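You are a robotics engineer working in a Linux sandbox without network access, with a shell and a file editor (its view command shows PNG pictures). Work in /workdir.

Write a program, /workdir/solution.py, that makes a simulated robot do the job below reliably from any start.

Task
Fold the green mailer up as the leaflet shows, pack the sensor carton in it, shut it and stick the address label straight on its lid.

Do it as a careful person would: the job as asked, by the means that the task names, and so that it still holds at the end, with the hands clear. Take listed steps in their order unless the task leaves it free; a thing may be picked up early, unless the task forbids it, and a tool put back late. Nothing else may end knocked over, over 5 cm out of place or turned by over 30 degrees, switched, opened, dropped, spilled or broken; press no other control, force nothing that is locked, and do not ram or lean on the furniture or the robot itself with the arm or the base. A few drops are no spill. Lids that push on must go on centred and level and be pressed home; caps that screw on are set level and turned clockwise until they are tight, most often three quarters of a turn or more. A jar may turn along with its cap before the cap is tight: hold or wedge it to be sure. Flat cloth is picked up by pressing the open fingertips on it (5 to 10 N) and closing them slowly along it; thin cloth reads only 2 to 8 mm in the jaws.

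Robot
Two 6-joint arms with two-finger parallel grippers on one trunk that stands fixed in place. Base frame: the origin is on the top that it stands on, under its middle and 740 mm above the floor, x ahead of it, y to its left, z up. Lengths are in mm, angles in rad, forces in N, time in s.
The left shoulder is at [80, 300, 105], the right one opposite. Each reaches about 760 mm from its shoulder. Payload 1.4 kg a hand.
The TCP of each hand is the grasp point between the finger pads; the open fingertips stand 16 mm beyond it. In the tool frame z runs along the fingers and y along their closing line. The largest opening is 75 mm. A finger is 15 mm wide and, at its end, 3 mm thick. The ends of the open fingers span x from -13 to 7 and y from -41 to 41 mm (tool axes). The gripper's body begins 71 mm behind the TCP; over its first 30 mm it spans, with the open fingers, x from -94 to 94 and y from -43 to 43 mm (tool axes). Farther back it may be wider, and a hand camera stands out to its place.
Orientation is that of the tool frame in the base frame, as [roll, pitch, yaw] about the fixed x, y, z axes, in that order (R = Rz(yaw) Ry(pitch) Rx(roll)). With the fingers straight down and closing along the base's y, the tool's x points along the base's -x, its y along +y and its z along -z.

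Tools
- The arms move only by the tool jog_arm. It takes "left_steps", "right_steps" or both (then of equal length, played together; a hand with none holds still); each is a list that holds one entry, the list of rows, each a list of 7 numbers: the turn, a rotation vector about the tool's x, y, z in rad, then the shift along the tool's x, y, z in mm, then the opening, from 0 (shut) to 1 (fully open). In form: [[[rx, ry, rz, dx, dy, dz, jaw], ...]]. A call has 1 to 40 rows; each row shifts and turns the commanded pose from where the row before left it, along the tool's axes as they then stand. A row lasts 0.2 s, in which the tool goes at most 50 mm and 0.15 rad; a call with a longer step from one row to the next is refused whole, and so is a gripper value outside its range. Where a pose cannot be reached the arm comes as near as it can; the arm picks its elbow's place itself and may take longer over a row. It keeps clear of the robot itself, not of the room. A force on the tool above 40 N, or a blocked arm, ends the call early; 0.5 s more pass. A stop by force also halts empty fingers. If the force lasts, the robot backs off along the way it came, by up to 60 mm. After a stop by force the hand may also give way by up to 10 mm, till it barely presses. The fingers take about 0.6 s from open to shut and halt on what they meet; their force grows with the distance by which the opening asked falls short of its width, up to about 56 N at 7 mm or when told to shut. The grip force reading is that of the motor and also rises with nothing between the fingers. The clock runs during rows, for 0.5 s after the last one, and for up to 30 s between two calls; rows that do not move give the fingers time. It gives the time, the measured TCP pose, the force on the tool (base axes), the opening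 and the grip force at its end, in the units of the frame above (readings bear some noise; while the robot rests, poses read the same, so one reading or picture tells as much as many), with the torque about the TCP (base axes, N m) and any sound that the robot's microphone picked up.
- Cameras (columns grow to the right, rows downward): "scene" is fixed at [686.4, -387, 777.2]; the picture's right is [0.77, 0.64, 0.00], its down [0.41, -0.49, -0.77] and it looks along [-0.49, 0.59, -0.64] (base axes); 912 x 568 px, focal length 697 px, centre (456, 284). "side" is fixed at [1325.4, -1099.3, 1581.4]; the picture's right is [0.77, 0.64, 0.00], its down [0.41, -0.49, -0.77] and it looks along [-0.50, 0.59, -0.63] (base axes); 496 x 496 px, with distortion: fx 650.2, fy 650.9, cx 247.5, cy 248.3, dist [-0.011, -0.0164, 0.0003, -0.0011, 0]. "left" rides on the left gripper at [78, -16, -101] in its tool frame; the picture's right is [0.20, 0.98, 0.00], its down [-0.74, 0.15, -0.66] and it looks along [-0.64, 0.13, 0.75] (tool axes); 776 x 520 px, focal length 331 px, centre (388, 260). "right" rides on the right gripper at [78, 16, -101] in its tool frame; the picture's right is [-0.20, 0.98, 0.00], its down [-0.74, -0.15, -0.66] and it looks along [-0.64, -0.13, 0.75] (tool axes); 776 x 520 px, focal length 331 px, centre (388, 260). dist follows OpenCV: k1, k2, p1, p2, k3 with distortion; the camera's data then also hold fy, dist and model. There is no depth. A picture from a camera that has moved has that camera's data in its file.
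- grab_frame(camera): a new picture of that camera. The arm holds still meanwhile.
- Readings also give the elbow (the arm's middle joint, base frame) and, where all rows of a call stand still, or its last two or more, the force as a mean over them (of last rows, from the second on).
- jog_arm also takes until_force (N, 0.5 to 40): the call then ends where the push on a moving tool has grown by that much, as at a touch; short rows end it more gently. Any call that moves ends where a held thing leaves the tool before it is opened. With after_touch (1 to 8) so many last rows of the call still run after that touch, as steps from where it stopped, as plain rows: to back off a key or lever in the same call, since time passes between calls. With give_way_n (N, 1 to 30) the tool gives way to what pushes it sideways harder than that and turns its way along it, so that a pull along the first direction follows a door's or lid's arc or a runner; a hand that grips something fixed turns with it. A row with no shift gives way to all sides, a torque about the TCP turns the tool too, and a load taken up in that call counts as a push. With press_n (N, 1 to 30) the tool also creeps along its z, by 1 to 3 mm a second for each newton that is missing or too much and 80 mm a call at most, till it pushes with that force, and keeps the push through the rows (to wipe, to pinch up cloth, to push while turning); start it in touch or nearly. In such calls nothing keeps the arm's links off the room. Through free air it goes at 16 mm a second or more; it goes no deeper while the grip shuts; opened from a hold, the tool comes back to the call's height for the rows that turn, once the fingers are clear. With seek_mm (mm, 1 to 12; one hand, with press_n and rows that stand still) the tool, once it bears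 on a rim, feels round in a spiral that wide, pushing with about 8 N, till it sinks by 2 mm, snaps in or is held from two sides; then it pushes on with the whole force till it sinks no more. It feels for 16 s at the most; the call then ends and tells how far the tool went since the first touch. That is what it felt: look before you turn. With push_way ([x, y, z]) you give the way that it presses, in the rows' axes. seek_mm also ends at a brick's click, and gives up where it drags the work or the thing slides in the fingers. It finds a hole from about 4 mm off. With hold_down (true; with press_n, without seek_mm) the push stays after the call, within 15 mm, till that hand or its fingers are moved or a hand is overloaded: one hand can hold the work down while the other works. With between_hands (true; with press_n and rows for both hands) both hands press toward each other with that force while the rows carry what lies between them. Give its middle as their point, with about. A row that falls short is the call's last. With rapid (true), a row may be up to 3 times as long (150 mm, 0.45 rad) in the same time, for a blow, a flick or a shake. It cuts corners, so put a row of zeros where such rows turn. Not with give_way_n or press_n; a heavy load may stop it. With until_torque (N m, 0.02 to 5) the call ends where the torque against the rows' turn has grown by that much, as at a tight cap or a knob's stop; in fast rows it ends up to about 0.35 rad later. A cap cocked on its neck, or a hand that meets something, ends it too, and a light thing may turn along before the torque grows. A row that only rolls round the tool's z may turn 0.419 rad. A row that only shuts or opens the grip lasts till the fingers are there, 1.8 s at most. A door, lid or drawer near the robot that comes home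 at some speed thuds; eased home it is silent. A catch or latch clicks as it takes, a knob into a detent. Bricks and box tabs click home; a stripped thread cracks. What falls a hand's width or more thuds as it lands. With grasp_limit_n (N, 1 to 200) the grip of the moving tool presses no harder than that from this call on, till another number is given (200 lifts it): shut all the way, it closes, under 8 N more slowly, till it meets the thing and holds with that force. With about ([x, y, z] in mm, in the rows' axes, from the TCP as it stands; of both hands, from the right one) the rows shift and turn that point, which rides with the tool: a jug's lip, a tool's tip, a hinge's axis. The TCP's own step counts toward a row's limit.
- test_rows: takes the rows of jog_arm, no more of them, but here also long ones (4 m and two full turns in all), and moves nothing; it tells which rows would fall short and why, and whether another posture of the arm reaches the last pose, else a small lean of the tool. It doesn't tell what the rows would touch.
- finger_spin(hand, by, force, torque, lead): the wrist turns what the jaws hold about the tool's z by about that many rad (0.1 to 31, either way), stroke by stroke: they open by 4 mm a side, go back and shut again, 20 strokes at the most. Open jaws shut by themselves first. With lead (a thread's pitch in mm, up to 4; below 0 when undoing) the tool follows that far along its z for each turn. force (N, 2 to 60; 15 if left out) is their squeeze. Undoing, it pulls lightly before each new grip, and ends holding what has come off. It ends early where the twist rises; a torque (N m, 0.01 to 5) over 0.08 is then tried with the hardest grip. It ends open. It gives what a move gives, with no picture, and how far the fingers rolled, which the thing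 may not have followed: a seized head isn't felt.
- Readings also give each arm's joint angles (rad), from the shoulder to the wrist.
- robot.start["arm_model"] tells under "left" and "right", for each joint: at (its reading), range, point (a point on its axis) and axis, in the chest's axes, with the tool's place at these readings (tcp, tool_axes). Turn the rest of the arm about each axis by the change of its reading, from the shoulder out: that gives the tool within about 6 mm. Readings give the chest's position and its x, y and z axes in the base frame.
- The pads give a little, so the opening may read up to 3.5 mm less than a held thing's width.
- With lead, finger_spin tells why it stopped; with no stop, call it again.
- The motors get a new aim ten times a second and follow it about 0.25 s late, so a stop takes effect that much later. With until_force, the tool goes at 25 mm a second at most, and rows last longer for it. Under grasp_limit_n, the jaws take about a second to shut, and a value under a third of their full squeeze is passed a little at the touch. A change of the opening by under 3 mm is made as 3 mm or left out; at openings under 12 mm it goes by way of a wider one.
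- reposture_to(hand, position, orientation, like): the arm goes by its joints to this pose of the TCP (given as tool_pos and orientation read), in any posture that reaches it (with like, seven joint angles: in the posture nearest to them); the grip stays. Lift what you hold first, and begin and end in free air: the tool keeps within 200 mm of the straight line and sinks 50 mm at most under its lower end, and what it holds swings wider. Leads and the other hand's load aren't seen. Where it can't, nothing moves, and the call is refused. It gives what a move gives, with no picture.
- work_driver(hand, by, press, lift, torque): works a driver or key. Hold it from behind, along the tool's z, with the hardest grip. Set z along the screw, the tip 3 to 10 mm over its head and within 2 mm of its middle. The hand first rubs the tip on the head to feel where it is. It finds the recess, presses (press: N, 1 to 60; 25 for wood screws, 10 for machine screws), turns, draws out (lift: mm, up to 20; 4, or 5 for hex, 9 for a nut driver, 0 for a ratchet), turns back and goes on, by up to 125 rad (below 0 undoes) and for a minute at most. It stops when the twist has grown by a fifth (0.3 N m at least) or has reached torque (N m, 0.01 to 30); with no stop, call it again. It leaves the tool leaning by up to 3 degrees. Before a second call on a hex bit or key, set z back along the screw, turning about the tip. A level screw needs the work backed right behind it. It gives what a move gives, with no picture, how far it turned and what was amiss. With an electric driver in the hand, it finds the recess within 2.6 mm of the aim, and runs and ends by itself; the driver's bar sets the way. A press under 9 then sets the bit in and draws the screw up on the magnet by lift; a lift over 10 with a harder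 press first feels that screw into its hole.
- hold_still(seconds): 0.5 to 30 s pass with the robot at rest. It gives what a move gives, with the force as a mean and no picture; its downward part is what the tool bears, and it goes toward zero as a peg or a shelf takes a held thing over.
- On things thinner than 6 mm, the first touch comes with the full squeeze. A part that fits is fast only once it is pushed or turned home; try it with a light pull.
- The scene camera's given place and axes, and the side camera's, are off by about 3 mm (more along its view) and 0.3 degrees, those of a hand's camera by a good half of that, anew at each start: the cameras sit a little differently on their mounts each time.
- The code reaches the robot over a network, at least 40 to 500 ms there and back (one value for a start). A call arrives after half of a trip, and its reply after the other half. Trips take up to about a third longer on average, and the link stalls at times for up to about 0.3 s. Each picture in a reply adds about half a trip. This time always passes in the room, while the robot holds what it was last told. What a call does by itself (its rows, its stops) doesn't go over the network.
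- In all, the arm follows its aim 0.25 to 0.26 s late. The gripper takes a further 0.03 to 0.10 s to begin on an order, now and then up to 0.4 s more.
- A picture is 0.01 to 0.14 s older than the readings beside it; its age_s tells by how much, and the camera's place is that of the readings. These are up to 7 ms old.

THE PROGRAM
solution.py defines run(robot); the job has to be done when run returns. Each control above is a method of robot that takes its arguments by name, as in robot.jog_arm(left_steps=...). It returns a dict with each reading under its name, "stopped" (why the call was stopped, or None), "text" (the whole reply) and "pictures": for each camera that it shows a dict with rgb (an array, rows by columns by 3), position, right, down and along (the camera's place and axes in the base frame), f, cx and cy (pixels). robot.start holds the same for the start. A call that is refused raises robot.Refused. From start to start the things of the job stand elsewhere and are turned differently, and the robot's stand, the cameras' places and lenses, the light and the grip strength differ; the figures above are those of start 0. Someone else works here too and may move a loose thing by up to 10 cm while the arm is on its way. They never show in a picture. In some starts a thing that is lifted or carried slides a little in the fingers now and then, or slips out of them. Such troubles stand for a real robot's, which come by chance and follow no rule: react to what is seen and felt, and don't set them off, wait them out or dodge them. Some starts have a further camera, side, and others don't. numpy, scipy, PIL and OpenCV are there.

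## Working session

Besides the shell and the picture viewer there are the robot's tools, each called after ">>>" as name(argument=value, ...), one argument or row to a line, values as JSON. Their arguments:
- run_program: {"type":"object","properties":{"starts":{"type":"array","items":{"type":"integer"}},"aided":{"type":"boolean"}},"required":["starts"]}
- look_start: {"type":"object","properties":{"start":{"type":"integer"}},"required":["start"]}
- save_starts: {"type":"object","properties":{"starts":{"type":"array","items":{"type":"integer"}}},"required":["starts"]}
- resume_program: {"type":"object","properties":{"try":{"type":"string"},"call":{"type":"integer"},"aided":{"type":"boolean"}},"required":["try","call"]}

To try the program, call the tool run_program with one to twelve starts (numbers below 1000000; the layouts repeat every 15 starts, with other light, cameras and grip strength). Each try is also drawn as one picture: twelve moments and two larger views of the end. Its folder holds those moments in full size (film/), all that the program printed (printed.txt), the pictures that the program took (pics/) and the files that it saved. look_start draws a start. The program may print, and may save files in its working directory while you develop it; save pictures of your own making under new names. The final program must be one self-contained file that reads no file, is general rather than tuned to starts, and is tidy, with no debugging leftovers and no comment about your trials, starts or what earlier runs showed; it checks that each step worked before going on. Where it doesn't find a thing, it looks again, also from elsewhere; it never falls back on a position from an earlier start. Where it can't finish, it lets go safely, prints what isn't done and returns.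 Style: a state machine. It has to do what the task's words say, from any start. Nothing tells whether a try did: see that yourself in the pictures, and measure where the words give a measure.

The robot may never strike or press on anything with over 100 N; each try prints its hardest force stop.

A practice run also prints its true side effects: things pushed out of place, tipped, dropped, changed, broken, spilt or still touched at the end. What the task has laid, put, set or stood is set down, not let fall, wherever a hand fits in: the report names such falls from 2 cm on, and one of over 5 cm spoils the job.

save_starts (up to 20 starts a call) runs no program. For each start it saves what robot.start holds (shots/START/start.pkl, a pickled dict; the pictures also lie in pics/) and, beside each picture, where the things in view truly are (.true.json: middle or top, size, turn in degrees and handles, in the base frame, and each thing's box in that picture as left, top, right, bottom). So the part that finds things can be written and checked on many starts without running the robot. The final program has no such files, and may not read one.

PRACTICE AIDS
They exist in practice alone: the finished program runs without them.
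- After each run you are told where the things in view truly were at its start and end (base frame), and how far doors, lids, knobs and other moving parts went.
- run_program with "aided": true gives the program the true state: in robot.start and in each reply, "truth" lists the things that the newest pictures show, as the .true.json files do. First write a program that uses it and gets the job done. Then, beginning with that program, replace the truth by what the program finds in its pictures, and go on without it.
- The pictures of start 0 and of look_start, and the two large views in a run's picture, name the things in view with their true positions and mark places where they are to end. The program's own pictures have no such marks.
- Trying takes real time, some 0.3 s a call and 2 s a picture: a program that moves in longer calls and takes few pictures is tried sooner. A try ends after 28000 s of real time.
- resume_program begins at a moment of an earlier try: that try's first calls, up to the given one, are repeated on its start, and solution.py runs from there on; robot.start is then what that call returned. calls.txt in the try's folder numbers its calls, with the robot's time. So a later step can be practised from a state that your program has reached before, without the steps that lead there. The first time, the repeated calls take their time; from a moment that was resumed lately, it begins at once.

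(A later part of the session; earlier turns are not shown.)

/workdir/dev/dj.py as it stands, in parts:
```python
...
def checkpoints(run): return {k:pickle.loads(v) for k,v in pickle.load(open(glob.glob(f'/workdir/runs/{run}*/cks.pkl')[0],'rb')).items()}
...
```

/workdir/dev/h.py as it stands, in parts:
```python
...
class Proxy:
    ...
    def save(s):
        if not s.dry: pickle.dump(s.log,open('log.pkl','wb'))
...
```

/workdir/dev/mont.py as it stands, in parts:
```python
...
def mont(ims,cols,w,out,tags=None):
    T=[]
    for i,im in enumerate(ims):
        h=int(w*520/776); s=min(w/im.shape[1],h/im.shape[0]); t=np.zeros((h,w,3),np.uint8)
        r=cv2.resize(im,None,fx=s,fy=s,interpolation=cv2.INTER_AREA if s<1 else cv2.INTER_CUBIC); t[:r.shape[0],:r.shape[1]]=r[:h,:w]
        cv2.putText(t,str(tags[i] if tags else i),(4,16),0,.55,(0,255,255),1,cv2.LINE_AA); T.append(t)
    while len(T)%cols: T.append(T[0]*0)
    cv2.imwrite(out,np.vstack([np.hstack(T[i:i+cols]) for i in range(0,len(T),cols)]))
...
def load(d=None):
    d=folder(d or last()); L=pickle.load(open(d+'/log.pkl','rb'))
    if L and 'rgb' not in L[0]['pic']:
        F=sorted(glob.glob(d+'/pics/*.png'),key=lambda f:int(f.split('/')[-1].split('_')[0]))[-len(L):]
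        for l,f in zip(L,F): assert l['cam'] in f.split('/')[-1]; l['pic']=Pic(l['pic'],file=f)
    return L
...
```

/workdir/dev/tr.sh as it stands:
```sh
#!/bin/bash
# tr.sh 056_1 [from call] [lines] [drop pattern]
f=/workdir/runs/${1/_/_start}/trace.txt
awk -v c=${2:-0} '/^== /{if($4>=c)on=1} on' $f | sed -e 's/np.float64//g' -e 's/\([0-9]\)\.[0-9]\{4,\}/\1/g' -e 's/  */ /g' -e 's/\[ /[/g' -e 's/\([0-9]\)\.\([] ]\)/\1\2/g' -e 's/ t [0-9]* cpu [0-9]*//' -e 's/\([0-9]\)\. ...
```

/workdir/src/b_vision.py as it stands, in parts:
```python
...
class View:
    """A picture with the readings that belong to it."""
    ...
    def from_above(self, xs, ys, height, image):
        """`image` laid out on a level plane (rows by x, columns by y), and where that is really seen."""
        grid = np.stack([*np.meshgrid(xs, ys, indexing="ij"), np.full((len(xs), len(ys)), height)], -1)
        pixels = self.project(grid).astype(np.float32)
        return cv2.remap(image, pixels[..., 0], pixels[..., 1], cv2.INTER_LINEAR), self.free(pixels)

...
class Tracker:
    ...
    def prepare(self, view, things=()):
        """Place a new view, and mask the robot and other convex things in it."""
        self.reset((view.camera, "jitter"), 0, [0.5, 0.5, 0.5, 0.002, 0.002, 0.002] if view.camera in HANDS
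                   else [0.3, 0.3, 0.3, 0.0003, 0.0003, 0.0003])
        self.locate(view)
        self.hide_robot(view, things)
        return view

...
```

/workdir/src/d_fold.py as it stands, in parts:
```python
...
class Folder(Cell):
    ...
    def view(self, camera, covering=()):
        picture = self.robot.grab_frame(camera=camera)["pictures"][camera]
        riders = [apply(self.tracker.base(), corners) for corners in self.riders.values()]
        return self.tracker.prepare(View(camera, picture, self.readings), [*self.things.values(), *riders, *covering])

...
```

```bash
cd /workdir/dev; for r in 061_start110 061_start100 060_start5 060_start4; do echo $r; grep -n -B1 -A14 -m1 "roll up a side (" ../runs/$r/trace.txt | cut -c1-190 | sed 's/  */ /g'; done; ls ../runs | tail -12
```

```text
061_start110
166- look 94 l 294/328 1s err [ 0.9 -1.3 -0.7] i-+3
167: roll up a side ((27,10,13,-1),35) l [ 25.4 -226.8 27. ] F[0. 1. 0.] gap 13.9/0 fe+=86 FR=87 be+=84 fe-=85 BA=81 o-=25 be-=84 | [ 340. -51. -180.] 0 c326
168- creased l [ 29.2 -86.8 40.3] F[ 0. -1. 4.] gap 33.1/1 fe+=86 FR=87 be+=84 fe-=89 BA=82 o-=88 t-=78 be-=89 i-=63 | [ 340. -51. -180.] 0 c327
169- rolled l [ 26.7 -77.7 20.5] F[0. 1. 2.] gap 22.3/2 fe+=86 FR=87 be+=84 fe-=89 BA=82 o-=89 t-=78 be-=90 i-=87 | [ 340. -51. -180.] 0 c330
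170- shut l [ 26.8 -83.2 20.2] F[0. 2. 4.] gap 8.7/28 fe+=86 FR=87 be+=84 BA=83 | [ 340. -51. -180.] 0 c331
171- down l [ 27.2 -83.4 19.7] F[-0. 3. 11.] gap 8.7/28 fe+=86 FR=87 be+=84 BA=83 | [ 340. -51. -180.] 0 c333
172- down l [ 27.5 -83.3 19.3] F[-1. 2. 19.] gap 8.7/28 fe+=86 FR=87 be+=84 BA=83 | [ 340. -51. -180.] 0 c334
173- down l [ 27.9 -83.5 17. ] F[-2. 4. 25.] gap 8.7/28 fe+=86 FR=87 be+=84 BA=83 | [ 340. -51. -180.] 0 c335
174- down l [ 29.9 -85.3 12.7] F[-3. 4. 31.] gap 8.7/28 fe+=86 FR=87 be+=84 BA=83 | [ 340. -51. -180.] 0 c336
175- rolled l [ 28.3 -76.8 11. ] F[-2. 3. -1.] gap 24.1/2 fe+=86 FR=88 be+=84 fe-=89 BA=82 o-=89 t-=65 be-=89 i-=101 | [ 340. -51. -180.] 1 c341
176- shut l [ 27.9 -83.1 10.8] F[0. 6. 0.] gap 8.7/58 fe+=86 FR=87 be+=84 BA=82 | [ 340. -51. -180.] 0 c342
177- down l [ 28.1 -83.2 10.3] F[2. 3. 6.] gap 9.0/25 fe+=86 FR=87 be+=84 BA=82 | [ 340. -52. -180.] 0 c344
178- down l [ 28.6 -83.1 9.8] F[-0. 3. 14.] gap 9.0/25 fe+=86 FR=87 be+=84 BA=82 | [ 340. -52. -180.] 0 c345
179- down l [ 28.8 -83. 9.3] F[-2. 4. 21.] gap 9.0/25 fe+=86 FR=87 be+=84 BA=82 | [ 340. -52. -180.] 0 c346
180- down l [ 29.6 -83.7 5.2] F[-1. 5. 27.] gap 9.0/25 fe+=86 FR=87 be+=84 BA=83 | [ 340. -52. -180.] 0 c347
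181- rolled l [ 26.8 -77. 21.4] F[-0. 1. 1.] gap 24.1/1 fe+=86 FR=87 be+=84 fe-=90 BA=82 o-=90 t-=65 be-=90 i-=97 | [ 340. -51. -180.] 0 c352
061_start100
147- look 86 l 321/356 1s err [-3.7 -0.8 0.3] be+-3 fe-+3 LI+5
148: roll up a side ((22,20,20,-1),35) l [ 23. -225.3 27.1] F[-1. -0. 0.] gap 12.9/0 fe+=84 FR=88 be+=82 BA=82 fe-=86 o-=25 LI=-4 be-=86 | [ 336. -48. -180.] 0 c295
149- creased l [ 28.3 -88.3 39.7] F[-0. -2. 5.] gap 33.5/2 fe+=84 FR=88 be+=82 BA=82 fe-=90 o-=90 LI=-4 be-=90 i-=81 t-=70 | [ 336. -48. -180.] 0 c296
150- rolled l [ 22.3 -77.7 20.5] F[-2. 1. 2.] gap 23.3/1 fe+=84 FR=88 be+=82 BA=83 fe-=90 o-=90 LI=-4 be-=91 i-=86 t-=76 | [ 336. -48. -180.] 0 c299
151- shut l [ 22.7 -83.1 20.5] F[-1. 2. 2.] gap 8.8/26 fe+=84 FR=88 be+=82 BA=83 LI=-4 | [ 337. -49. -180.] 0 c300
152- down l [ 23.9 -83. 19.5] F[-2. 2. 11.] gap 8.8/27 fe+=84 FR=88 be+=82 BA=83 LI=-4 | [ 337. -49. -180.] 0 c302
153- down l [ 24.9 -82.8 18.5] F[ 0. 2. 18.] gap 8.8/25 fe+=84 FR=88 be+=82 BA=83 LI=-4 | [ 337. -49. -180.] 0 c303
154- down l [ 25.9 -83.7 14.4] F[-3. 4. 24.] gap 8.8/26 fe+=84 FR=88 be+=82 BA=83 LI=-4 | [ 337. -49. -180.] 0 c304
155- down l [ 27.5 -84.9 11.8] F[-3. 4. 30.] gap 8.8/26 fe+=84 FR=88 be+=82 BA=83 LI=-4 | [ 337. -49. -180.] 0 c305
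156- rolled l [ 21.3 -77.1 11.6] F[-0. 2. -1.] gap 24.0/2 fe+=84 FR=89 be+=82 BA=82 fe-=90 o-=90 LI=-4 be-=90 i-=102 t-=64 | [ 336. -47. -179.] 1 c310
157- shut l [ 20.7 -83.4 11. ] F[1. 8. 2.] gap 8.8/58 fe+=84 FR=88 be+=82 BA=82 LI=-4 | [ 336. -48. -179.] 0 c311
158- down l [ 21.6 -83.1 9.6] F[2. 3. 8.] gap 9.4/25 fe+=84 FR=88 be+=82 BA=82 LI=-4 | [ 336. -48. -179.] 0 c313
159- down l [ 22.5 -83.2 8.7] F[ 2. 5. 14.] gap 9.4/25 fe+=84 FR=88 be+=82 BA=82 LI=-4 | [ 336. -48. -179.] 0 c314
160- down l [ 22.9 -82.9 8.1] F[ 1. 4. 21.] gap 9.4/25 fe+=84 FR=88 be+=82 BA=82 LI=-4 | [ 336. -48. -179.] 0 c315
161- down l [ 25.1 -85.2 2.4] F[ 2. 4. 26.] gap 9.4/25 fe+=84 FR=88 be+=82 BA=82 LI=-4 | [ 336. -48. -179.] 0 c316
162- rolled l [ 23.8 -78.9 20.6] F[-2. 1. 1.] gap 22.3/1 fe+=84 FR=88 be+=82 BA=82 fe-=90 o-=90 LI=-4 be-=90 i-=101 t-=64 | [ 336. -48. -179.] 0 c321
060_start5
136- look 76 l 397/418 1s err [ 2.2 0.1 -0.2] o--3 LI+4
137: roll up a side ((22,20,20,-1),35) l [ 21.6 -229.7 26. ] F[-1. 0. -0.] gap 14.3/0 fe+=84 FR=87 be+=82 fe-=84 BA=81 o-=26 be-=86 LI=-3 | [ 343. -51. -180.] 0 c271
138- rolled l [ 19.4 -78.6 26.6] F[ 1. -4. 1.] gap 26.4/0 fe+=84 FR=87 be+=82 fe-=89 BA=82 o-=88 t-=63 be-=89 i-=96 LI=-3 | [ 343. -51. -180.] 0 c274
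139- shut l [ 20.2 -85.1 24.7] F[ 0. -1. 3.] gap 8.4/58 fe+=84 FR=87 be+=82 BA=82 LI=-3 | [ 343. -51. -180.] 0 c275
140- down l [ 20.8 -85.5 23.9] F[ 1. -0. 10.] gap 8.7/19 fe+=84 FR=87 be+=82 BA=82 LI=-3 | [ 343. -51. -180.] 0 c277
141- down l [ 21.1 -85.8 23.3] F[-2. 0. 17.] gap 8.7/20 fe+=84 FR=87 be+=82 BA=82 LI=-3 | [ 343. -51. -180.] 0 c278
142- down l [ 21.9 -85.3 17.2] F[-0. 1. 20.] gap 9.3/18 fe+=84 FR=87 be+=82 BA=82 LI=-3 | [ 343. -51. -180.] 0 c279
143- down l [ 22.7 -86. 5.9] F[ 0. 1. 22.] gap 9.0/17 fe+=84 FR=87 be+=82 BA=83 LI=-3 | [ 343. -51. -180.] 0 c280
144- shut l [ 22.2 -85.5 19.7] F[ 0. -2. 0.] gap 8.4/58 fe+=84 FR=87 be+=82 BA=83 LI=-3 | [ 343. -50. -180.] 0 c283
145- down l [ 23.3 -85.4 19.1] F[-0. -0. 5.] gap 8.7/24 fe+=84 FR=87 be+=82 BA=83 LI=-3 | [ 343. -50. -180.] 0 c285
146- down l [ 24.3 -84.7 18.5] F[-0. -0. 15.] gap 8.7/25 fe+=84 FR=87 be+=82 BA=83 LI=-3 | [ 343. -50. -180.] 0 c286
147- down l [ 24.1 -85.1 18.2] F[-0. 1. 22.] gap 8.7/25 fe+=84 FR=87 be+=82 BA=83 LI=-3 | [ 343. -50. -180.] 0 c287
148- down l [ 25.9 -87.7 12.3] F[-2. 2. 26.] gap 8.7/26 fe+=84 FR=87 be+=82 BA=83 LI=-3 | [ 343. -50. -180.] 0 c288
149- down l [ 26. -88.2 0.9] F[-2. 2. 28.] gap 9.0/21 fe+=84 FR=87 be+=82 BA=83 LI=-3 | [ 343. -50. -180.] 0 c289
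150- look 78 l 410/456 1s err [ 3.7 -0.6 -0. ] be+-3 t-+16 be--3 i--20 LI+4 BAD
151-== lock_sides call 294 t 656 cpu 85
060_start4
147- look 82 l 214/278 3s err [-5.9 0.2 -0.2]
148: roll up a side ((27,10,13,-1),35) l [ 27.4 -228.6 29.8] F[-0. 0. -1.] gap 13.6/0 FR=89 fe-=85 fe+=87 o-=25 BA=82 be-=85 be+=85 | [ 348. -52. -180.] 0 c286
149- rolled l [ 26. -79.5 28.2] F[-1. -0. 2.] gap 26.4/1 FR=89 fe-=89 fe+=87 o-=89 t-=90 i-=64 BA=84 be-=89 be+=85 | [ 348. -52. -180.] 0 c289
150- shut l [ 26.8 -85.6 27.7] F[-2. 2. 2.] gap 8.4/58 FR=88 fe+=87 BA=84 be+=85 | [ 349. -51. -180.] 0 c290
151- down l [ 27. -86.4 26.4] F[ 0. -0. 10.] gap 9.0/20 FR=88 fe+=87 BA=84 be+=85 | [ 349. -51. -180.] 0 c292
152- down l [ 27.6 -86.4 25.5] F[ 0. -0. 18.] gap 9.0/20 FR=88 fe+=87 BA=84 be+=85 | [ 349. -51. -180.] 0 c293
153- TEXT 294 None ['heard: click, click']
154- down l [ 28. -87.3 22.6] F[-2. 1. 24.] gap 9.0/17 FR=88 fe+=87 BA=86 be+=85 | [ 349. -51. -180.] 0 c294
155- look 84 l 221/245 2s err [-5.1 -0.6 0.2]
156-== lock_sides call 299 t 730 cpu 78
157- look 86 r 263/295 1s err [-5.4 -1.4 -0.2]
158- tip the mailer (((88.5,55),-10,-1),) r [63.6 53.4 73.1] F[-1. 1. 1.] gap 23.6/0 FR=89 fe+=87 BA=88 be+=85 | [ 349. -51. -180.] 0 c306
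159- around r [54.2 52.6 36.1] F[1. 0. 0.] gap 23.6/0 FR=89 fe+=87 BA=88 be+=85 | [ 349. -51. -180.] 0 c308
160- gripped r [58.7 54.5 32.6] F[-1. -1. 0.] gap 2.5/58 FR=89 fe+=87 BA=88 be+=85 | [ 351. -52. -180.] 6 c309
161- tipped r [57.9 90.7 45.4] F[2. 0. 4.] gap 2.2/58 FR=89 fe+=86 o+=53 BA=88 be+=85 | [ 348. -85. -180.] 53 c310
162- down r [58.3 55.8 32.9] F[-0. -1. -1.] gap 2.2/58 FR=89 fe+=86 o+=27 BA=88 be+=84 | [349. -53. 179.] 1 c312
060_start7
060_start8
061_start100
061_start101
061_start102
061_start103
061_start104
061_start105
061_start106
061_start107
061_start110
061_start99
```

```bash
cd /workdir/dev; cat dds.sh dp.py; for r in 061_start110 061_start100 060_start5; do echo $r; grep -A10 -m1 "fold the back wall (" ../runs/$r/trace.txt | cut -c1-190 | sed 's/  */ /g'; done; nproc
```

```text
#!/bin/bash
# compact dry runs
for n in "$@"; do echo $n; done | xargs -P2 -I{} sh -c 'python3 dd.py {} > /tmp/dd_{}.txt 2>&1'
for n in "$@"; do python3 - $n <<'P'
import sys,re
o=[]
for l in open(f'/tmp/dd_{sys.argv[1]}.txt'):
    m=re.match(r'\s+room (\S+) (\w+) \w+ (\w+)',l)
    if m: o.append(f'{m[2][:4]}{m[3][:1].upper()}{m[1]}')
    elif l.startswith(('Trying','Not','Done','robot','Trace','  DRY')) or 'Error' in l: o.append('<'+l.strip()[-60:]+'>')
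print(sys.argv[1],*o[:48])
P
done
"""dry run from a made-up state: dp.py start state stop 'folds' x,y,yaw ... (x from the edge)"""
from dd import *
import io,contextlib,re
def go(n,state,stop,folds,place,fixed=(),pre=None):
    class P(Dry):
        def survey(s):
            s.table_edge=s.edge; T=s.T; s.floor=0
            s.cplace=vec(*T['sensor carton']['centre'][:2],T['sensor carton']['yaw']); s.lplace=vec(*T['address label']['centre'][:2],T['address label']['yaw']-90,75)
            s.note_carton(s.cplace); s.note_label(s.lplace); s.tracker.reset('base',vec(*place)+(s.edge,0,0),1)
            for k,a in folds.items(): s.tracker.reset(k,a,1)
            s.tracker.fixed|=set(fixed)
            if pre: pre(s)
            for h in HANDS: s.park(h)
            return getattr(s,state)
        def recover(s): raise Stop()
    Dry.edge=EDGE.get(n,398); Dry.T={'address label':dict(centre=[110,565,75],yaw=90),'sensor carton':dict(centre=[120,-90,16],yaw=90),**things(n)}
    b=io.StringIO()
    with contextlib.redirect_stdout(b): main(dry.fake(f's{n}'),cls=P,stop=stop)
    o=[]
    for l in b.getvalue().split('\n'):
        m=re.match(r'\s+room (\S+) (\w+) \w+ (\w+)',l)
        if m: o.append(f'{m[2][:4]}{m[3][:1].upper()}{m[1]}')
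        elif l.startswith(('Trying','Not','Done','Trace','  DRY')) or 'Error' in l: o.append('<'+l.strip()[-60:]+'>')
    print(n,place,*o,flush=True); return b.getvalue()
061_start110
 fold the back wall (((-180,103),15,1),(9.4486013378498),-12) r [-145. 137. 89.2] F[ 1. -1. 1.] gap 24.9/0 FR=90 BA=37 w+=9 | [ 336. 81. -180.] 0 c184
 around r [-153.7 100.6 76.9] F[ 1. -0. 1.] gap 24.9/0 FR=90 BA=37 w+=9 | [ 336. 81. -180.] 0 c186
 gripped r [-153.5 100.7 76.6] F[ 1. -1. 1.] gap 2.0/58 FR=90 BA=36 w+=9 | [ 336. 81. -180.] 0 c187
 held r [-16.9 102.6 112.2] F[ 0. 2. 12.] gap 2.0/58 FR=90 BA=108 w+=9 LI=-2 | [ 336. 81. -180.] 0 c188
 alone r [-16.5 102.9 111.9] F[ 0. -1. 12.] gap 2.0/58 FR=83 BA=108 w+=9 LI=-3 | [ 336. 81. -180.] 0 c192
 over r [ 35.2 102.6 82.4] F[-1. -1. 8.] gap 2.0/58 FR=83 be+=-2 BA=137 w+=-8 LI=2 | [ 334. 80. -179.] 0 c193
 trimmed r [ 35.8 102.7 81.3] F[-3. -3. 9.] gap 2.0/58 FR=83 be+=-5 BA=138 w+=-8 | [ 334. 80. -179.] 0 c194
 returned r [-58.3 103.5 124.2] F[-1. 1. -1.] gap 2.0/58 FR=82 BA=83 | [ 321. 80. -179.] 1 c199
 look 62 r 142/163 2s err [ 3.1 -0.1 -0.4] be++3
== stand_back call 203 t 492 cpu 61
== fold_ears call 203 t 492 cpu 61
061_start100
 fold the back wall (((-180,103),15,1),(9.648849938758085),-12) r [-154.6 137.9 88.2] F[ 1. -1. 0.] gap 24.7/0 FR=90 BA=35 w+=9 | [ 334. 79. -180.] 0 c154
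 around r [-156.4 103.8 74.6] F[ 1. -1. 0.] gap 24.7/0 FR=90 BA=35 w+=9 | [ 334. 79. -180.] 0 c156
 gripped r [-157.4 103.5 76.7] F[ 2. -1. 1.] gap 2.0/58 FR=90 BA=35 w+=9 | [ 334. 79. -180.] 0 c157
 held r [-19.4 104.7 117.5] F[-1. -0. 13.] gap 2.0/58 FR=91 BA=102 w+=10 LI=2 | [333. 79. 179.] 0 c158
 alone r [-18.5 104.8 116.9] F[-0. -1. 14.] gap 2.0/58 FR=83 BA=103 w+=10 LI=2 | [333. 79. 179.] 0 c162
 over r [ 35.3 102.5 84.6] F[-0. -3. 9.] gap 2.0/57 FR=83 be+=-3 BA=138 w+=-8 | [ 333. 82. -179.] 0 c163
 trimmed r [ 35.4 101.2 82.2] F[-2. -3. 10.] gap 2.0/58 FR=83 be+=-7 BA=140 w+=-7 | [ 334. 83. -178.] 0 c165
 returned r [-56.1 103.2 125.5] F[-2. 0. 1.] gap 2.0/57 FR=82 BA=83 | [ 315. 82. -179.] 1 c170
 look 54 r 288/327 1s err [-4. -0.6 0. ]
== stand_back call 174 t 429 cpu 60
== fold_ears call 174 t 429 cpu 60
060_start5
 fold the back wall (((-180,103),15,1),(9.120432658011726),-12) r [-146. 144.6 86.7] F[-2. 1. 1.] gap 25.1/0 FR=90 BA=39 w+=9 | [ 337. 84. -180.] 0 c115
 around r [-150.5 100.8 80. ] F[ 2. -0. -0.] gap 25.1/0 FR=90 BA=39 w+=9 | [ 337. 84. -180.] 0 c118
 gripped r [-150.2 101.1 79.9] F[ 1. -0. 0.] gap 2.2/59 FR=90 BA=38 w+=9 | [ 337. 84. -180.] 0 c119
 held r [-19.8 102.6 114.9] F[-2. 1. 14.] gap 2.2/58 FR=90 BA=101 w+=10 LI=5 | [ 336. 84. -180.] 0 c120
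 alone r [-19.7 102.8 114.7] F[-2. -2. 15.] gap 2.2/58 FR=83 BA=102 w+=9 LI=4 | [ 337. 84. -180.] 0 c124
 over r [ 35.2 100.1 83. ] F[ 1. -0. 8.] gap 2.2/58 FR=82 be+=-3 BA=138 w+=-8 LI=2 | [ 336. 86. -178.] 0 c125
 trimmed r [ 36.1 100.1 82. ] F[-2. -3. 8.] gap 2.2/58 FR=82 be+=-5 BA=138 w+=-8 | [ 336. 87. -178.] 0 c126
 returned r [-55.9 102.7 124.2] F[-2. 2. 0.] gap 1.9/58 FR=82 BA=84 | [ 319. 84. -177.] 1 c131
 look 40 r 267/298 1s err [ 3.4 -3.4 0.2]
== stand_back call 135 t 312 cpu 39
== fold_ears call 135 t 312 cpu 39
2
```

```bash
cd /workdir/dev; ./tr.sh 061_105 0 40; echo; ./tr.sh 061_103 60 75 '^ around|^ take|^ gripped|^ pressed|^ pinched|^ wedged'
```

```text
== survey call 0
 found the carton right pics 1 2 [116 -123 88] true ([125, -120, 16], 89)
 found the label left pics 2 5 [135 546 -3 86 ] true ([138, 550, 75], 89)
 edge 462 carton err [2 0] label err [0 -1]
== lift_front call 37
 slide the blank (0,90,180) l [-33 1 47] F[-1 1 0] gap 0/38 | [261 243 37]
 slid l [121 -116 -5] F[-2 0 0] gap 0/38 | [413 238 37] 24 c43
 TEXT 44 None ['heard: thud, thud']
 look 21 l 0/72 4s err [-334 -33 94] BAD
Trying again to lift the front wall: lost sight of the mailer.
 look 23 l 0/158 4s err [-334 -33 94] BAD
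 look 25 r 0/20 4s err [-334 -33 94] BAD
== lift_front call 54
 l (0,45,-1) -2:j3 6:j3 7:j3 7:j3 7:j3 . . . . . . 10:rail/BA .
 l (0,38,-1) -2:j3 6:j3 7:j3 7:j3 7:j3 . . . . . . . .
 l (0,31,-1) -2:j3 6:j3 7:j3 7:j3 7:j3 . . . . . . . .
 l (0,24,-1) -2:j3 6:j3 7:j3 7:j3 7:j3 . . . . . . . .
Trying again to lift the front wall: found no room to lift the front wall.
 look 27 l 0/152 4s err [-334 -33 94] BAD
 look 29 r 0/5 3s err [-334 -33 94] BAD
== lift_front call 62
 l (0,45,-1) -2:j3 6:j3 7:j3 7:j3 7:j3 . . . . . . 10:rail/BA .
 l (0,38,-1) -2:j3 6:j3 7:j3 7:j3 7:j3 . . . . . . . .
 l (0,31,-1) -2:j3 6:j3 7:j3 7:j3 7:j3 . . . . . . . .
 l (0,24,-1) -2:j3 6:j3 7:j3 7:j3 7:j3 . . . . . . . .
Trying again to lift the front wall: found no room to lift the front wall.
 look 31 l 0/127 3s err [-334 -33 94] BAD
 look 33 r 0/33 4s err [-334 -33 94] BAD
== lift_front call 70
 l (0,45,-1) -2:j3 6:j3 7:j3 7:j3 7:j3 . . . . . . 10:rail/BA .
 l (0,38,-1) -2:j3 6:j3 7:j3 7:j3 7:j3 . . . . . . . .
 l (0,31,-1) -2:j3 6:j3 7:j3 7:j3 7:j3 . . . . . . . .
 l (0,24,-1) -2:j3 6:j3 7:j3 7:j3 7:j3 . . . . . . . .
Trying again to lift the front wall: found no room to lift the front wall.
 look 35 l 0/127 4s err [-334 -33 94] BAD
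 look 37 r 0/31 3s err [-334 -33 94] BAD
== lift_front call 78
Not done: could not lift the front wall, nor do what comes after that.

== lift_front call 62
== turn_round call 62
 drag the mailer (((86,55),-30,1),(70),12) l [79 55 68] F[-1 1 0] gap 26/0 FR=71 | [294 297 -22]
 dragged 12 of 12 l [38 -278 33] F[1 0 2] gap 2/58 FR=86 | [283 79 -180]
== turn_round call 73
== stand_front call 73
== lift_back call 73
 holds l [60 -48 39] F[-2 -1 16] gap 2/58 FR=90 | [310 80 179]
== lift_back call 83
 hold the base down ((27,-30),150,80,-135) l [33 -26 50] F[1 -2 0] gap 0/45 FR=71 | [316 83 177]
 pins l [30 -32 2] F[-1 -1 24] gap 0/44 FR=71 | [316 83 177]
 raise the back wall (((-180,103),0,1),15,0) r [-182 140 7] F[2 0 0] gap 30/0 FR=71 | [317 83 177]
 up r [-77 105 119] F[5 -2 0] gap 2/58 FR=71 BA=80 LI=-3 | [316 83 176]
== lift_back call 105
== stand_back call 107
 holds l [57 -49 38] F[-1 1 16] gap 2/58 FR=90 BA=38 | [332 80 -180]
== stand_back call 119
 fold the back wall (((-180,103),15,1),(13),-12) r [-146 142 85] F[-1 0 -1] gap 30/0 FR=90 BA=38 | [332 80 -180]
 TEXT 129 stopped in row 19 (right hand): the arm was blocked; the commanded pose is now the measured one []
 held r [-20 102 121 ] F[1 -1 0] gap 2/58 FR=92 BA=100 w+=14 LI=6 | [331 80 -180] 2 c129
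 alone r [-23 105 118] F[1 -1 0] gap 2/58 FR=71 BA=102 w+=8 LI=4 | [346 82 173] 1 c133
 over r [33 104 81] F[3 0 7] gap 2/58 FR=71 be+=-4 BA=138 w+=-9 | [334 78 179]
 trimmed r [33 104 81] F[3 0 7] gap 2/58 FR=71 be+=-4 BA=138 w+=-9 | [334 78 179]
 returned r [-54 103 121] F[-2 1 0] gap 2/58 FR=71 BA=83 | [310 82 -180] 1 c139
== stand_back call 143
== fold_ears call 143
Trying again to fold the ears in: the fingers missed a panel.
== fold_ears call 164
Trying again to fold the ears in: the fingers missed a panel.
== fold_ears call 184
Trying again to fold the ears in: the fingers missed a panel.
== fold_ears call 204
Trying again to fold the ears in: the fingers missed a panel.
== fold_ears call 224
Not done: could not fold the ears in, nor do what comes after that.
```

```bash
cd /workdir/dev; grep -n "def find_table_edge" -A32 ../src/b_vision.py; ls ../runs/061_start105/pics | head -8; awk '/^== fold_ears call 143/{on=1} on' ../runs/061_start103/trace.txt | head -14 | cut -c1-180 | sed 's/  */ /g'; grep -A7 -m1 "fold the front wall (" ../runs/061_start103/trace.txt ../runs/061_start104/trace.txt ../runs/061_start110/trace.txt -h| cut -c1-180 | sed 's/  */ /g'
```

```text
101:def find_table_edge(view):
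102-    """How far ahead the table ends: the strongest change of colour along a line across the robot's front."""
103-    xs, ys = np.arange(250, 600, 2.0), np.arange(-450, 650, 5.0)
104-    colours, seen = view.from_above(xs, ys, 0, np.log(view.smooth + 15))
105-    seen &= view.from_above(xs, ys, 0, view.green)[0] < 0.04
106-    scores = np.zeros(len(xs))
107-    for i in range(10, len(xs) - 10):
108-        usable = seen[i - 10:i + 11].all(0)
109-        if usable.sum() > 25:
110-            scores[i] = min(np.linalg.norm(np.median(colours[i - k, usable] - colours[i + k, usable], 0))
111-                            for k in (2, 5, 10))
112-    return xs[np.argmax(scores > 0.6 * scores.max())] + 2
113-
114-
115-def climb(score, start, sizes, scale=(1, 1, 1)):
116-    """Improve two shifts and a turn by steps of the given sizes."""
117-    for size in sizes:
118-        for steps in (cuboid((0, -1, 1), (0, -1, 1), [0]), cuboid([0], [0], (0, -1, 1))):
119-            start = max(start + size * steps * scale, key=score)
120-    return start
121-
122-
123-def level(place, height=0.0):
124-    return frame((*place[:2], height), rot(Z, place[2]))
125-
126-
127-def read_pose(readings, hand):
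128-    return frame(readings[hand + "_tool_pos"],
129-                 Rotation.from_euler("xyz", readings[hand + "_orientation"]).as_matrix())
130-
131-
132-def read_joints(readings, hand):
133-    return np.array(readings[hand + "_joint angles"])[JOINTS]
000_left.json
000_left.png
000_right.json
000_right.png
000_scene.json
000_scene.png
000_side.json
000_side.png
== fold_ears call 143 t 348 cpu 52
 look 46 l 355/392 2s err [-0.6 0.2 0.5]
 take the mailer (((97.5,-46),-44,1),) l [ 57.9 -26.3 113.7] F[-0. -0. 1.] gap 25.0/0 FR=71 BA=81 | [ 310. 82. -180.] 0 c149
 around l [ 50.2 -24.3 74.4] F[-2. -1. 0.] gap 25.0/0 FR=71 BA=81 | [ 310. 82. -180.] 0 c152
 gripped l [ 49.2 -24.3 73.7] F[-0. -1. -0.] gap 0.0/45 FR=71 BA=81 | [ 310. 82. -180.] 0 c153
Trying again to fold the ears in: the fingers missed a panel.
 look 48 l 346/362 2s err [-0.9 -0.3 0.2]
 look 50 r 420/438 2s err [-0.5 0.4 0.4]
== fold_ears call 164 t 406 cpu 61
 look 52 l 363/399 1s err [-0.6 0.4 0.4]
 take the mailer (((97.5,-46),-44,1),) l [ 57.9 -27. 115. ] F[0. 0. 0.] gap 25.0/0 FR=71 BA=81 | [ 310. 82. -180.] 0 c169
 around l [ 50.2 -23.2 76. ] F[ 1. -0. 1.] gap 25.0/0 FR=71 BA=81 | [ 310. 82. -180.] 0 c172
 gripped l [ 48.9 -23.6 75.7] F[ 1. -1. 1.] gap 0.0/16 FR=71 BA=81 | [ 310. 82. -180.] 0 c173
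Trying again to fold the ears in: the fingers missed a panel.
 fold the front wall (((86.5,30),-40,1),(73.57194827560846)) l [92.9 31.9 62. ] F[ 0. -2. 1.] gap 36.2/0 FR=49 | [ 298. 87. -179.] 0 c133
 around l [80.8 30.4 23.8] F[-0. 1. 1.] gap 36.2/0 FR=49 | [ 298. 87. -179.] 0 c136
 wedged l [74.1 34.7 29.9] F[-0. 1. 1.] gap 2.3/58 FR=70 | [ 290. 84. -178.] 0 c137
 gripped l [63.5 33. 32. ] F[-1. 0. 0.] gap 2.0/58 FR=71 | [ 299. 84. -179.] 1 c138
 over l [29.8 31.3 20.4] F[-4. 2. 5.] gap 2.0/58 fe+=-3 FR=139 fe-=-3 | [304. 84. 178.] 0 c139
 look 50 l 416/431 1s err [ 2.9 -1.1 -0.3]
== stand_front call 145 t 360 cpu 50
== lift_back call 145 t 360 cpu 50
```

```bash
cd /workdir/dev; python3 -c "
from PIL import Image; import glob
f=sorted(glob.glob('/workdir/runs/061_start105/pics/*scene.png'))[0]; print(f); Image.open(f).save('/workdir/v/m.png')"
```

```text
/workdir/runs/061_start105/pics/000_scene.png
```

View /workdir/v/m.png

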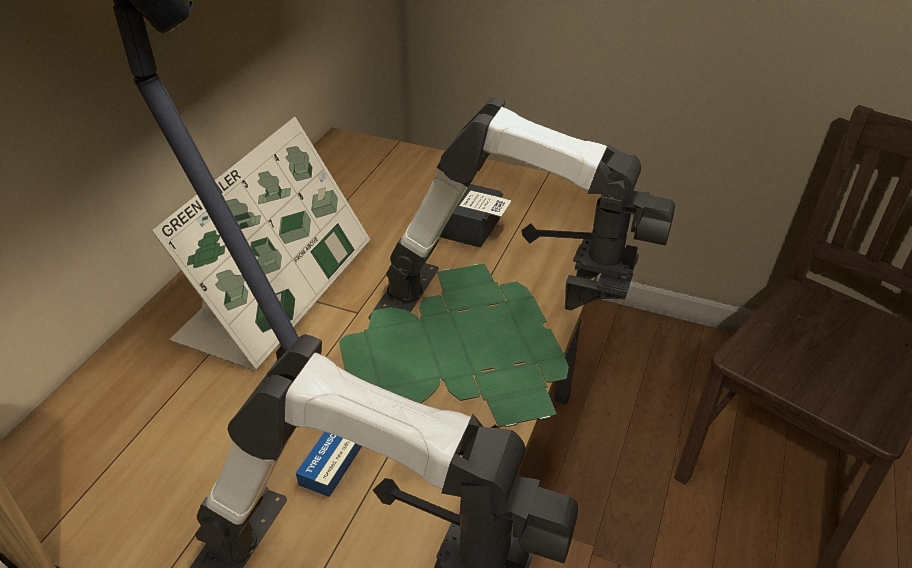

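```bash
cd /workdir/runs; cat 05[5-9]*/trace.txt 06*/trace.txt | grep TEXT | sed -e 's/TEXT [0-9]* //' -e 's/[0-9.]\+/N/g' | sort | uniq -c | sort -rn | cut -c1-260 | head -24; cat ../dev/lk.py | head -30; grep -n "EDGE" ../dev/dd.py | head -2; grep -h "^  edge" 05[5-9]*/trace.txt 06*/trace.txt | awk '{printf $2" "}'
```

```text
    213   None ['stops so far: N, the hardest at N N']
     24   None ['heard: click, click']
     20   None ['left hand out of reach, approached as far as the arm can: row N (row N: the arm would meet the other arm; short by N mm and N rad)']
     13   stopped in row N (left hand): the held thing left the tool; the commanded pose is now the measured one []
     10   stopped in row N (right hand): the arm was blocked; the commanded pose is now the measured one []
     10   stopped in row N (left hand): the force on the tool passed its limit at N N (the readings are from after the stop); the commanded pose is now the measured one []
      5   stopped in row N (right hand): the held thing left the tool; the commanded pose is now the measured one []
      5   None ['left hand out of reach, approached as far as the arm can: row N (row N: joint N at its end (N is at the shoulder); short by N mm and N rad)']
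      5   None ['heard: thud, thud']
      4   stopped in row N (left hand): the arm was blocked (hand on something outside); the commanded pose is now the measured one []
      4   None ["left hand out of reach, approached as far as the arm can: row N (row N: the arm can't take that pose from this posture; short by N mm and N rad)"]
      3   stopped in row N (right hand): the force on the tool passed its limit at N N (the readings are from after the stop); the commanded pose is now the measured one []
      1   stopped in row N (left hand): the held thing left the tool; the commanded pose is now the measured one ['left hand out of reach, approached as far as the arm can: row N (row N: the arm would meet the other arm; short by N mm and N rad)']
      1   stopped in row N (left hand): the held thing left the tool; the commanded pose is now the measured one ['heard: thud']
      1   stopped in row N (left hand): the force on the tool passed its limit at N N (the readings are from after the stop); the commanded pose is now the measured one ['stops so far: N, the hardest at N N']
      1   None ['right hand out of reach, approached as far as the arm can: row N (row N: joint N at its end (N is at the shoulder); short by N mm and N rad)']
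      1   None ['left hand out of reach, approached as far as the arm can: row N (row N: joint N, N at its end (N is at the shoulder); short by N mm and N rad)']
      1   None ['heard: thud']
"""lk.py run idx... : replay looks, overlay"""
from dj import *
import mont
_c={}
def setup(run,i):
    if run not in _c:
        K=checkpoints(mont.folder(run).split('/')[-1]); _c[run]=mont.load(run),K[max(K)]['d']['tracker']
    L,t=_c[run]; x,P,fixed,things,riders,kw=pickle.loads(L[i]['before']); t.x,t.P,t.fixed=x.copy(),P.copy(),set(fixed)
    V=[t.prepare(View(l['cam'],l['pic'],l['r']),[*things.values(),*[apply(t.base(),c) for c in riders.values()],*kw.get('covering',())]) for l in L[i:i+L[i]['n']]]
    T={q['name'].replace('green mailer','').strip():q for q in L[i+L[i]['n']-1]['truth']}
    return t,V,T
def err(t,T):
    if '' not in T: return '',0
    b=T['']; d=t['base']-vec(*b['centre'][:2],b['yaw']-90); d[2]=(d[2]+180)%360-180
    e={TN[n]:t.angle(TN[n])-q['now'] for n,q in T.items() if n in TN and TN[n] not in t.fixed}
    return f"{d.round()} "+' '.join(f'{ab(n)}{x:+.0f}' for n,x in e.items() if abs(x)>2.5),max(np.abs(d).max(),*map(abs,e.values()),0)
def overlay(t,v,gain=1.6):
    im=np.clip(255*(v.rgb/255.)**(1/gain),0,255).astype(np.uint8)[...,::-1].copy(); im[v.hidden>0]=im[v.hidden>0]*.6+(40,0,40)
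    px,n,_,own,blur=t.edges(v)
    if len(px):
        m=v.green_ends(px,n,1.8*blur)
        for p,k in zip(px,m): cv2.circle(im,tuple(int(a*8) for a in p),12,(0,255,255) if np.isfinite(k) else (0,0,255),-1,cv2.LINE_AA,3)
    return im
def evid(v):
    e=np.clip((v.green-0.07)/0.04,-1,1); return np.dstack([(e<0)*-e*120,(e>0)*e*255,v.hidden*90]).astype(np.uint8)
if __name__=='__main__':
    ims=[]
    for i in map(int,sys.argv[2:]):
        t,V,T=setup(sys.argv[1],i); print('prior',*err(t,T)[:1],'sig FR',t.sigma('front')); a=overlay(t,V[0]); s=t.update(V); print(i,round(s,2),err(t,T)[0])
        ims+=[a,overlay(t,V[0]),evid(V[0]),overlay(t,V[-1])]
4:EDGE={2:344,11:354}
36:        Dry.edge=EDGE.get(n,398); Dry.T={'address label':dict(centre=[110,565,75],yaw=90),'sensor carton':dict(centre=[120,-90,16],yaw=90),**things(n)}; f=dry.fake(f's{n}'); t0=time.time(); print('START',n); main(f,cls=Dry); print('robot s',f.rows*.2,'cpu',round(time.time()-t0))
404.0 392.0 402.0 392.0 344.0 392.0 344.0 400.0 404.0 402.0 392.0 354.0 344.0 400.0 404.0 404.0 404.0 404.0 402.0 394.0 350.0 402.0 396.0 398.0 462.0 404.0 350.0 400.0 390.0 
```

```bash
cd /workdir; sed -n 1,100p src/b_vision.py; grep -n "    def \|^def \|^class " src/b_vision.py | sed -n 12,60p; grep -n "def locate" -A14 src/b_vision.py;  grep -n "def prepare" -A16 src/b_vision.py
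```

```text
from a_geom import *
from functools import partial


# ---------------------------------------------------------------- pictures

AREA = 60.0  # mm2 of wrong colour that weigh as much as a slight surprise
MAST = [(vec(-5, 0, 60), vec(-200, 0, 680), 26), (vec(0, 0, 0), 60 * Z, 52)]


class View:
    """A picture with the readings that belong to it."""

    def __init__(self, camera, picture, readings):
        self.camera, self.readings, self.rgb = camera, readings, picture["rgb"]
        self.f, self.centre = picture["f"], vec(picture["cx"], picture["cy"]) - 0.5
        self.given = frame(picture["position"],
                           orthonormal(np.column_stack([picture[k] for k in ("right", "down", "along")])))
        self.pose = self.given
        self.smooth = cv2.GaussianBlur(self.rgb.astype(np.float32), (0, 0), 0.8)
        r, g, b = np.moveaxis(self.smooth, 2, 0)
        self.excess = np.minimum(g - r, 4 * (g - b) + 0.4 * g)
        self.green = self.excess / (g + r + 20)
        self.murky = ((g < 50) & (np.abs(self.green - 0.03) < 0.06)).astype(np.uint8)  # may be green in deep shade
        self.hidden, self.shrink = np.zeros(self.green.shape, np.uint8), 4 if camera in HANDS else 2

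    def project(self, points):
        local = apply(inv(self.pose), points)
        return self.centre + self.f * local[..., :2] / np.maximum(local[..., 2:], 1e-3)

    def rays(self, pixels):
        flat = (np.asarray(pixels, float) - self.centre) / self.f
        return np.concatenate([flat, np.ones(flat.shape[:-1] + (1,))], -1) @ self.pose[:3, :3].T

    def on_level(self, pixels, height):
        rays = self.rays(pixels)
        return self.pose[:3, 3] + rays * ((height - self.pose[2, 3]) / rays[..., 2:])

    def inside(self, pixels, border=3):
        size = vec(*self.green.shape[::-1])
        return ((pixels > border) & (pixels < size - 1 - border)).all(-1)

    def sample(self, image, pixels):
        return map_coordinates(image, [pixels[..., 1], pixels[..., 0]], order=1, mode="nearest")

    def free(self, pixels):
        return self.inside(pixels) & (self.sample(self.hidden, pixels) == 0)

    def cover(self, hulls, shrink=1):
        """The mask of what convex bodies cover, `shrink` times smaller than the picture."""
        mask, back = np.zeros(self.green[::shrink, ::shrink].shape, np.uint8), inv(self.pose)
        for hull in hulls:
            local = apply(back, hull)
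            ahead = local[:, 2] > 12
            if not ahead.all():
                near, local = local[~ahead], local[ahead]
                share = (local[:, None, 2:] - 12) / (local[:, None, 2:] - near[:, 2:])
                local = np.vstack([local, (local[:, None] * (1 - share) + near * share).reshape(-1, 3)])
            if len(local):
                pixels = (self.centre + self.f * local[:, :2] / local[:, 2:]) * 8 / shrink
                cv2.fillConvexPoly(mask, cv2.convexHull(pixels.astype(np.int32)), 1, shift=3)
        return mask

    def hide(self, hulls):
        self.hidden = cv2.dilate(self.cover(hulls), np.ones((7, 7), np.uint8))
        evidence = np.clip((self.green - 0.07) / 0.04, np.where(self.hidden | self.murky, 0, -1), 1)
        distance = 140 if self.camera in HANDS else np.linalg.norm(self.pose[:3, 3] - 300 * X)
        self.evidence = evidence[::self.shrink, ::self.shrink] * (self.shrink * distance / self.f) ** 2

    def silhouette(self, frames):
        return self.cover([apply(T, PANELS[name].slab) for name, T in frames.items()])

    def overlap(self, frames):
        eye = self.pose[:3, 3]
        faces = [apply(T, PANELS[name].faces[int((eye - T[:3, 3]) @ T[:3, 2] > CARD / 2)]) for name, T in frames.items()]
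        return (self.evidence * self.cover(faces, self.shrink)).sum()

    def from_above(self, xs, ys, height, image):
        """`image` laid out on a level plane (rows by x, columns by y), and where that is really seen."""
        grid = np.stack([*np.meshgrid(xs, ys, indexing="ij"), np.full((len(xs), len(ys)), height)], -1)
        pixels = self.project(grid).astype(np.float32)
        return cv2.remap(image, pixels[..., 0], pixels[..., 1], cv2.INTER_LINEAR), self.free(pixels)

    def green_ends(self, pixels, normals, reach):
        """How far along each normal the green ends, nearest first; nan where it doesn't within reach."""
        steps = np.arange(-np.ceil(reach.max()) - 4, np.ceil(reach.max()) + 4.1, 1.0)
        line = pixels[:, None] + normals[:, None] * steps[:, None]
        excess, green, free = self.sample(self.excess, line), self.sample(self.green, line), self.free(line)
        fall = excess[:, 1:-3] - excess[:, 3:-1]
        before, peak, after = fall[:, :-2], fall[:, 1:-1], fall[:, 2:]
        within = green[:, :-6]
        beyond = np.minimum(np.minimum(green[:, 4:-2], green[:, 5:-1]), green[:, 6:])
        good = ((peak >= before) & (peak > after) & (peak > 0.2 * excess[:, :-6]) & (within > 0.05)
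                & (beyond < 0.5 * within) & free[:, :-6] & free[:, 6:])
        where = steps[3:-3] + 0.5 * (before - after) / np.minimum(before - 2 * peak + after, -1e-6)
        distance = np.where(good & (np.abs(where) < reach[:, None]), np.abs(where), np.inf)
        nearest = distance.argmin(1)[:, None]
        return np.where(np.isfinite(distance.min(1)), np.take_along_axis(where, nearest, 1)[:, 0], np.nan)


73:    def overlap(self, frames):
78:    def from_above(self, xs, ys, height, image):
84:    def green_ends(self, pixels, normals, reach):
101:def find_table_edge(view):
115:def climb(score, start, sizes, scale=(1, 1, 1)):
123:def level(place, height=0.0):
127:def read_pose(readings, hand):
132:def read_joints(readings, hand):
136:class Tracker:
142:    def __init__(self, arms):
145:        def add(name, sigmas, values=0.0):
166:    def __getitem__(self, name):
169:    def reset(self, name, value, sigma):
175:    def loosen(self, name, sigma):
179:    def sigma(self, name):
182:    def angle(self, name):
185:    def base(self):
188:    def frames(self):
191:    def joint_errors(self, hand, q):
194:    def true_joints(self, readings, hand):
199:    def true_pose(self, readings, hand):
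202:    def true_chain(self, hand, q):
207:    def joints_for(self, hand, T):
213:    def locate(self, view):
232:    def hide_robot(self, view, things=()):
245:    def edges(self, view):
278:        def turning(point, axis):
287:    def fit(self, views, prior, spread):
305:    def overlap(self, views):
310:    def oddness(self, prior):
315:    def search(self, views, prior):
317:        def score(name, value):
331:    def scan(self, views, name):
333:        def score(angle):
344:    def settle(self, views, prior):
356:    def beats(self, views, folds):
365:    def prepare(self, view, things=()):
373:    def update(self, views):
405:    def search_blank(self, view):
436:def plain_colours(view):
445:def carton_colours(view):
453:def fit_carton(view, carton_at, seeds):
457:    def covered(numbers, corners=CARTON_CORNERS):
460:    def score(numbers):
470:def find_carton(view):
482:def label_rim(inset, reach=LABEL[0]):
490:def find_label(view):
502:    def parts(place):
507:    def score(place):
213:    def locate(self, view):
214-        """Set the view's camera pose; give how it moves (shift, turn about the origin) with the state."""
215-        twists = np.zeros((6, len(self.x)))
216-        camera, pose = view.camera, view.given
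217-        if camera in HANDS:
218-            q = self.true_joints(view.readings, camera)
219-            tool, points, axes = self.arms[camera].chain(q)
220-            pose = frame(self[camera, "stand"]) @ tool @ inv(read_pose(view.readings, camera)) @ pose
221-            joints = np.vstack([np.cross(points, axes).T, axes.T])
222-            twists[:, self.slots[camera, "zero"]] = joints
223-            twists[:, self.slots[camera, "flex"]] = joints * self.arms[camera].weight_torques(q)
224-            twists[:3, self.slots[camera, "stand"]] = np.eye(3)
225-        for name in ((camera, "mount"), (camera, "jitter")):
226-            pose = pose @ frame(self[name][:3], rotv(self[name][3:]))
227-            R = pose[:3, :3]
365:    def prepare(self, view, things=()):
366-        """Place a new view, and mask the robot and other convex things in it."""
367-        self.reset((view.camera, "jitter"), 0, [0.5, 0.5, 0.5, 0.002, 0.002, 0.002] if view.camera in HANDS
368-                   else [0.3, 0.3, 0.3, 0.0003, 0.0003, 0.0003])
369-        self.locate(view)
370-        self.hide_robot(view, things)
371-        return view
372-
373-    def update(self, views):
374-        """Take views in. Gives the share of the mailer's edges that were found, or 0 if they were too few."""
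375-        for name in set(CREASES) - self.fixed:
376-            self.loosen(name, 2.5 if abs(self.angle(name)) > 5 else 0.5)
377-        prior, random, scanned = self.x.copy(), np.random.default_rng(0), {"base", *self.fixed}
378-        best = self.settle(views, prior)
379-        for attempt in range(7):
380-            self.x, (owners, found) = best[1].copy(), best[3].T
381-            wanting = dict(zip(PANELS, np.bincount(owners, 0.55 - found, len(PANELS))))
```

```bash
cd /workdir/dev; export OMP_NUM_THREADS=1; cat > t70.py <<'E'
from dj import *
import mont
from scipy.ndimage import maximum_filter1d
def scores(view,xs,ys):
    colours, seen = view.from_above(xs, ys, 0, np.log(view.smooth + 15))
    seen &= view.from_above(xs, ys, 0, view.green)[0] < 0.04
    s = np.zeros(len(xs))
    for i in range(10, len(xs) - 10):
        usable = seen[i - 10:i + 11].all(0)
        if usable.sum() > 15:
            s[i] = min(np.linalg.norm(np.median(colours[i - k, usable] - colours[i + k, usable], 0)) for k in (2, 5, 10))
    return s
xs, ys = np.arange(250, 600, 2.0), np.arange(-450, 650, 5.0)
for d in sorted(glob.glob('/workdir/runs/06[01]_start*')):
    run=d.split('/')[-1]; K=checkpoints(run); ks=sorted(K); t=K[ks[1]]['d']['tracker']; L=mont.load(run.replace('start',''))
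    V=[t.prepare(View(l['cam'],l['pic'],l['r'])) for l in L if l['call']<=ks[1]]
    S=[scores(v,xs,ys) for v in V]
    H=[s for s,v in zip(S,V) if v.camera!='scene']; C=[s for s,v in zip(S,V) if v.camera=='scene']
    tot=np.sum(H,0)+np.mean(C,0)*2
    pk=xs[tot.argmax()]; second=tot[np.abs(xs-pk)>16].max()/tot.max()
    print(run,K[ks[1]]['d']['table_edge'],pk,f'{second:.2f}',*[f'{xs[s.argmax()]:.0f}/{s.max():.1f}' for s in H],'|',*[f'{xs[s.argmax()]:.0f}/{s.max():.1f}' for s in C[:1]+C[-1:]])
E
python3 t70.py
```

```text
060_start0 402.0 404.0 0.12 400/1.5 394/1.6 506/1.0 404/1.5 320/0.0 404/1.5 404/1.1 404/1.6 406/0.4 | 402/1.6 404/1.5
060_start1 392.0 396.0 0.09 398/1.5 396/1.7 396/1.5 394/1.8 396/1.8 396/1.7 396/1.7 394/1.9 | 394/0.5 396/1.0
060_start11 354.0 350.0 0.14 250/0.0 350/1.9 352/0.9 352/1.3 498/0.5 350/1.6 350/0.6 348/1.9 | 350/1.0 350/0.6
060_start2 344.0 354.0 0.13 354/1.1 352/1.1 352/1.8 356/1.5 354/1.2 356/0.9 358/1.0 | 354/0.5 356/0.3
060_start3 400.0 398.0 0.09 390/1.6 398/1.2 250/0.0 400/1.0 398/1.2 398/1.7 398/1.6 398/1.6 398/1.6 400/1.9 | 402/1.5 400/1.4
060_start4 404.0 394.0 0.08 392/1.5 394/1.2 394/1.1 394/1.6 394/1.8 396/1.5 288/0.1 398/1.4 | 398/0.2 394/1.2
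060_start5 404.0 404.0 0.40 398/1.4 400/1.6 250/0.0 432/0.3 408/1.0 406/1.2 404/1.0 404/0.4 406/0.3 402/0.3 | 406/1.1 422/1.3
060_start6 404.0 400.0 0.07 400/1.3 398/1.5 400/1.4 250/0.0 250/0.0 250/0.0 400/1.6 250/0.0 400/1.8 400/1.5 402/1.7 402/1.7 404/1.0 | 400/1.6 402/1.3
060_start7 404.0 392.0 0.07 392/1.2 392/1.2 392/1.4 384/1.2 384/1.6 390/1.3 392/1.3 388/1.6 390/1.5 392/1.8 390/0.7 392/1.8 | 392/1.1 394/1.2
060_start8 396.0 402.0 0.07 546/0.2 398/1.4 400/1.4 400/1.3 402/1.7 270/0.0 250/0.0 402/1.2 400/1.0 250/0.0 250/0.0 402/1.7 | 402/1.6 402/1.6
061_start100 394.0 396.0 0.07 396/1.4 498/0.2 398/1.0 398/1.2 398/1.2 500/0.3 398/1.0 402/1.3 562/0.1 396/0.8 392/0.4 396/1.7 | 396/1.5 396/1.4
061_start101 350.0 348.0 0.08 346/1.2 576/0.9 250/0.0 250/0.0 348/1.9 348/1.8 350/1.3 348/1.6 348/1.6 350/0.6 350/2.0 | 350/2.0 350/1.5
061_start102 402.0 400.0 0.07 398/1.6 402/0.5 250/0.0 400/1.6 400/1.6 400/1.7 398/2.0 398/1.2 400/1.2 400/2.1 | 398/2.0 400/1.9
061_start103 396.0 402.0 0.12 398/1.3 402/1.2 398/1.0 398/1.3 400/1.6 398/1.5 398/0.4 402/2.1 | 398/0.6 402/0.8
061_start104 398.0 400.0 0.10 396/1.2 400/1.4 400/1.1 396/1.2 250/0.0 402/1.7 328/0.1 400/1.2 402/1.8 398/1.2 288/0.1 402/1.7 | 404/1.8 402/1.7
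061_start105 462.0 400.0 0.07 402/1.6 400/1.3 398/1.0 398/1.3 400/1.6 400/1.1 500/0.8 396/1.8 402/1.2 400/1.7 402/0.5 | 402/1.2 400/1.4
061_start106 404.0 398.0 0.07 398/1.6 396/1.3 356/0.1 396/1.5 398/1.6 400/1.6 400/1.6 398/2.0 | 402/0.7 398/1.1
061_start107 350.0 356.0 0.14 354/1.0 354/1.0 250/0.0 354/0.7 356/1.2 354/1.1 524/1.1 356/1.9 358/1.2 356/1.3 356/1.4 360/0.9 | 356/0.3 358/0.6
061_start110 400.0 404.0 0.06 398/1.1 492/0.2 402/1.0 404/0.7 406/1.3 428/0.4 404/1.2 404/1.6 404/1.7 402/0.7 404/0.6 404/1.8 | 404/1.5 406/1.3
061_start99 390.0 404.0 0.16 484/1.2 404/1.2 404/1.0 404/1.3 410/1.7 506/1.1 276/0.1 402/1.7 400/1.2 402/0.6 292/0.1 406/1.3 | 404/1.3 404/1.3
```

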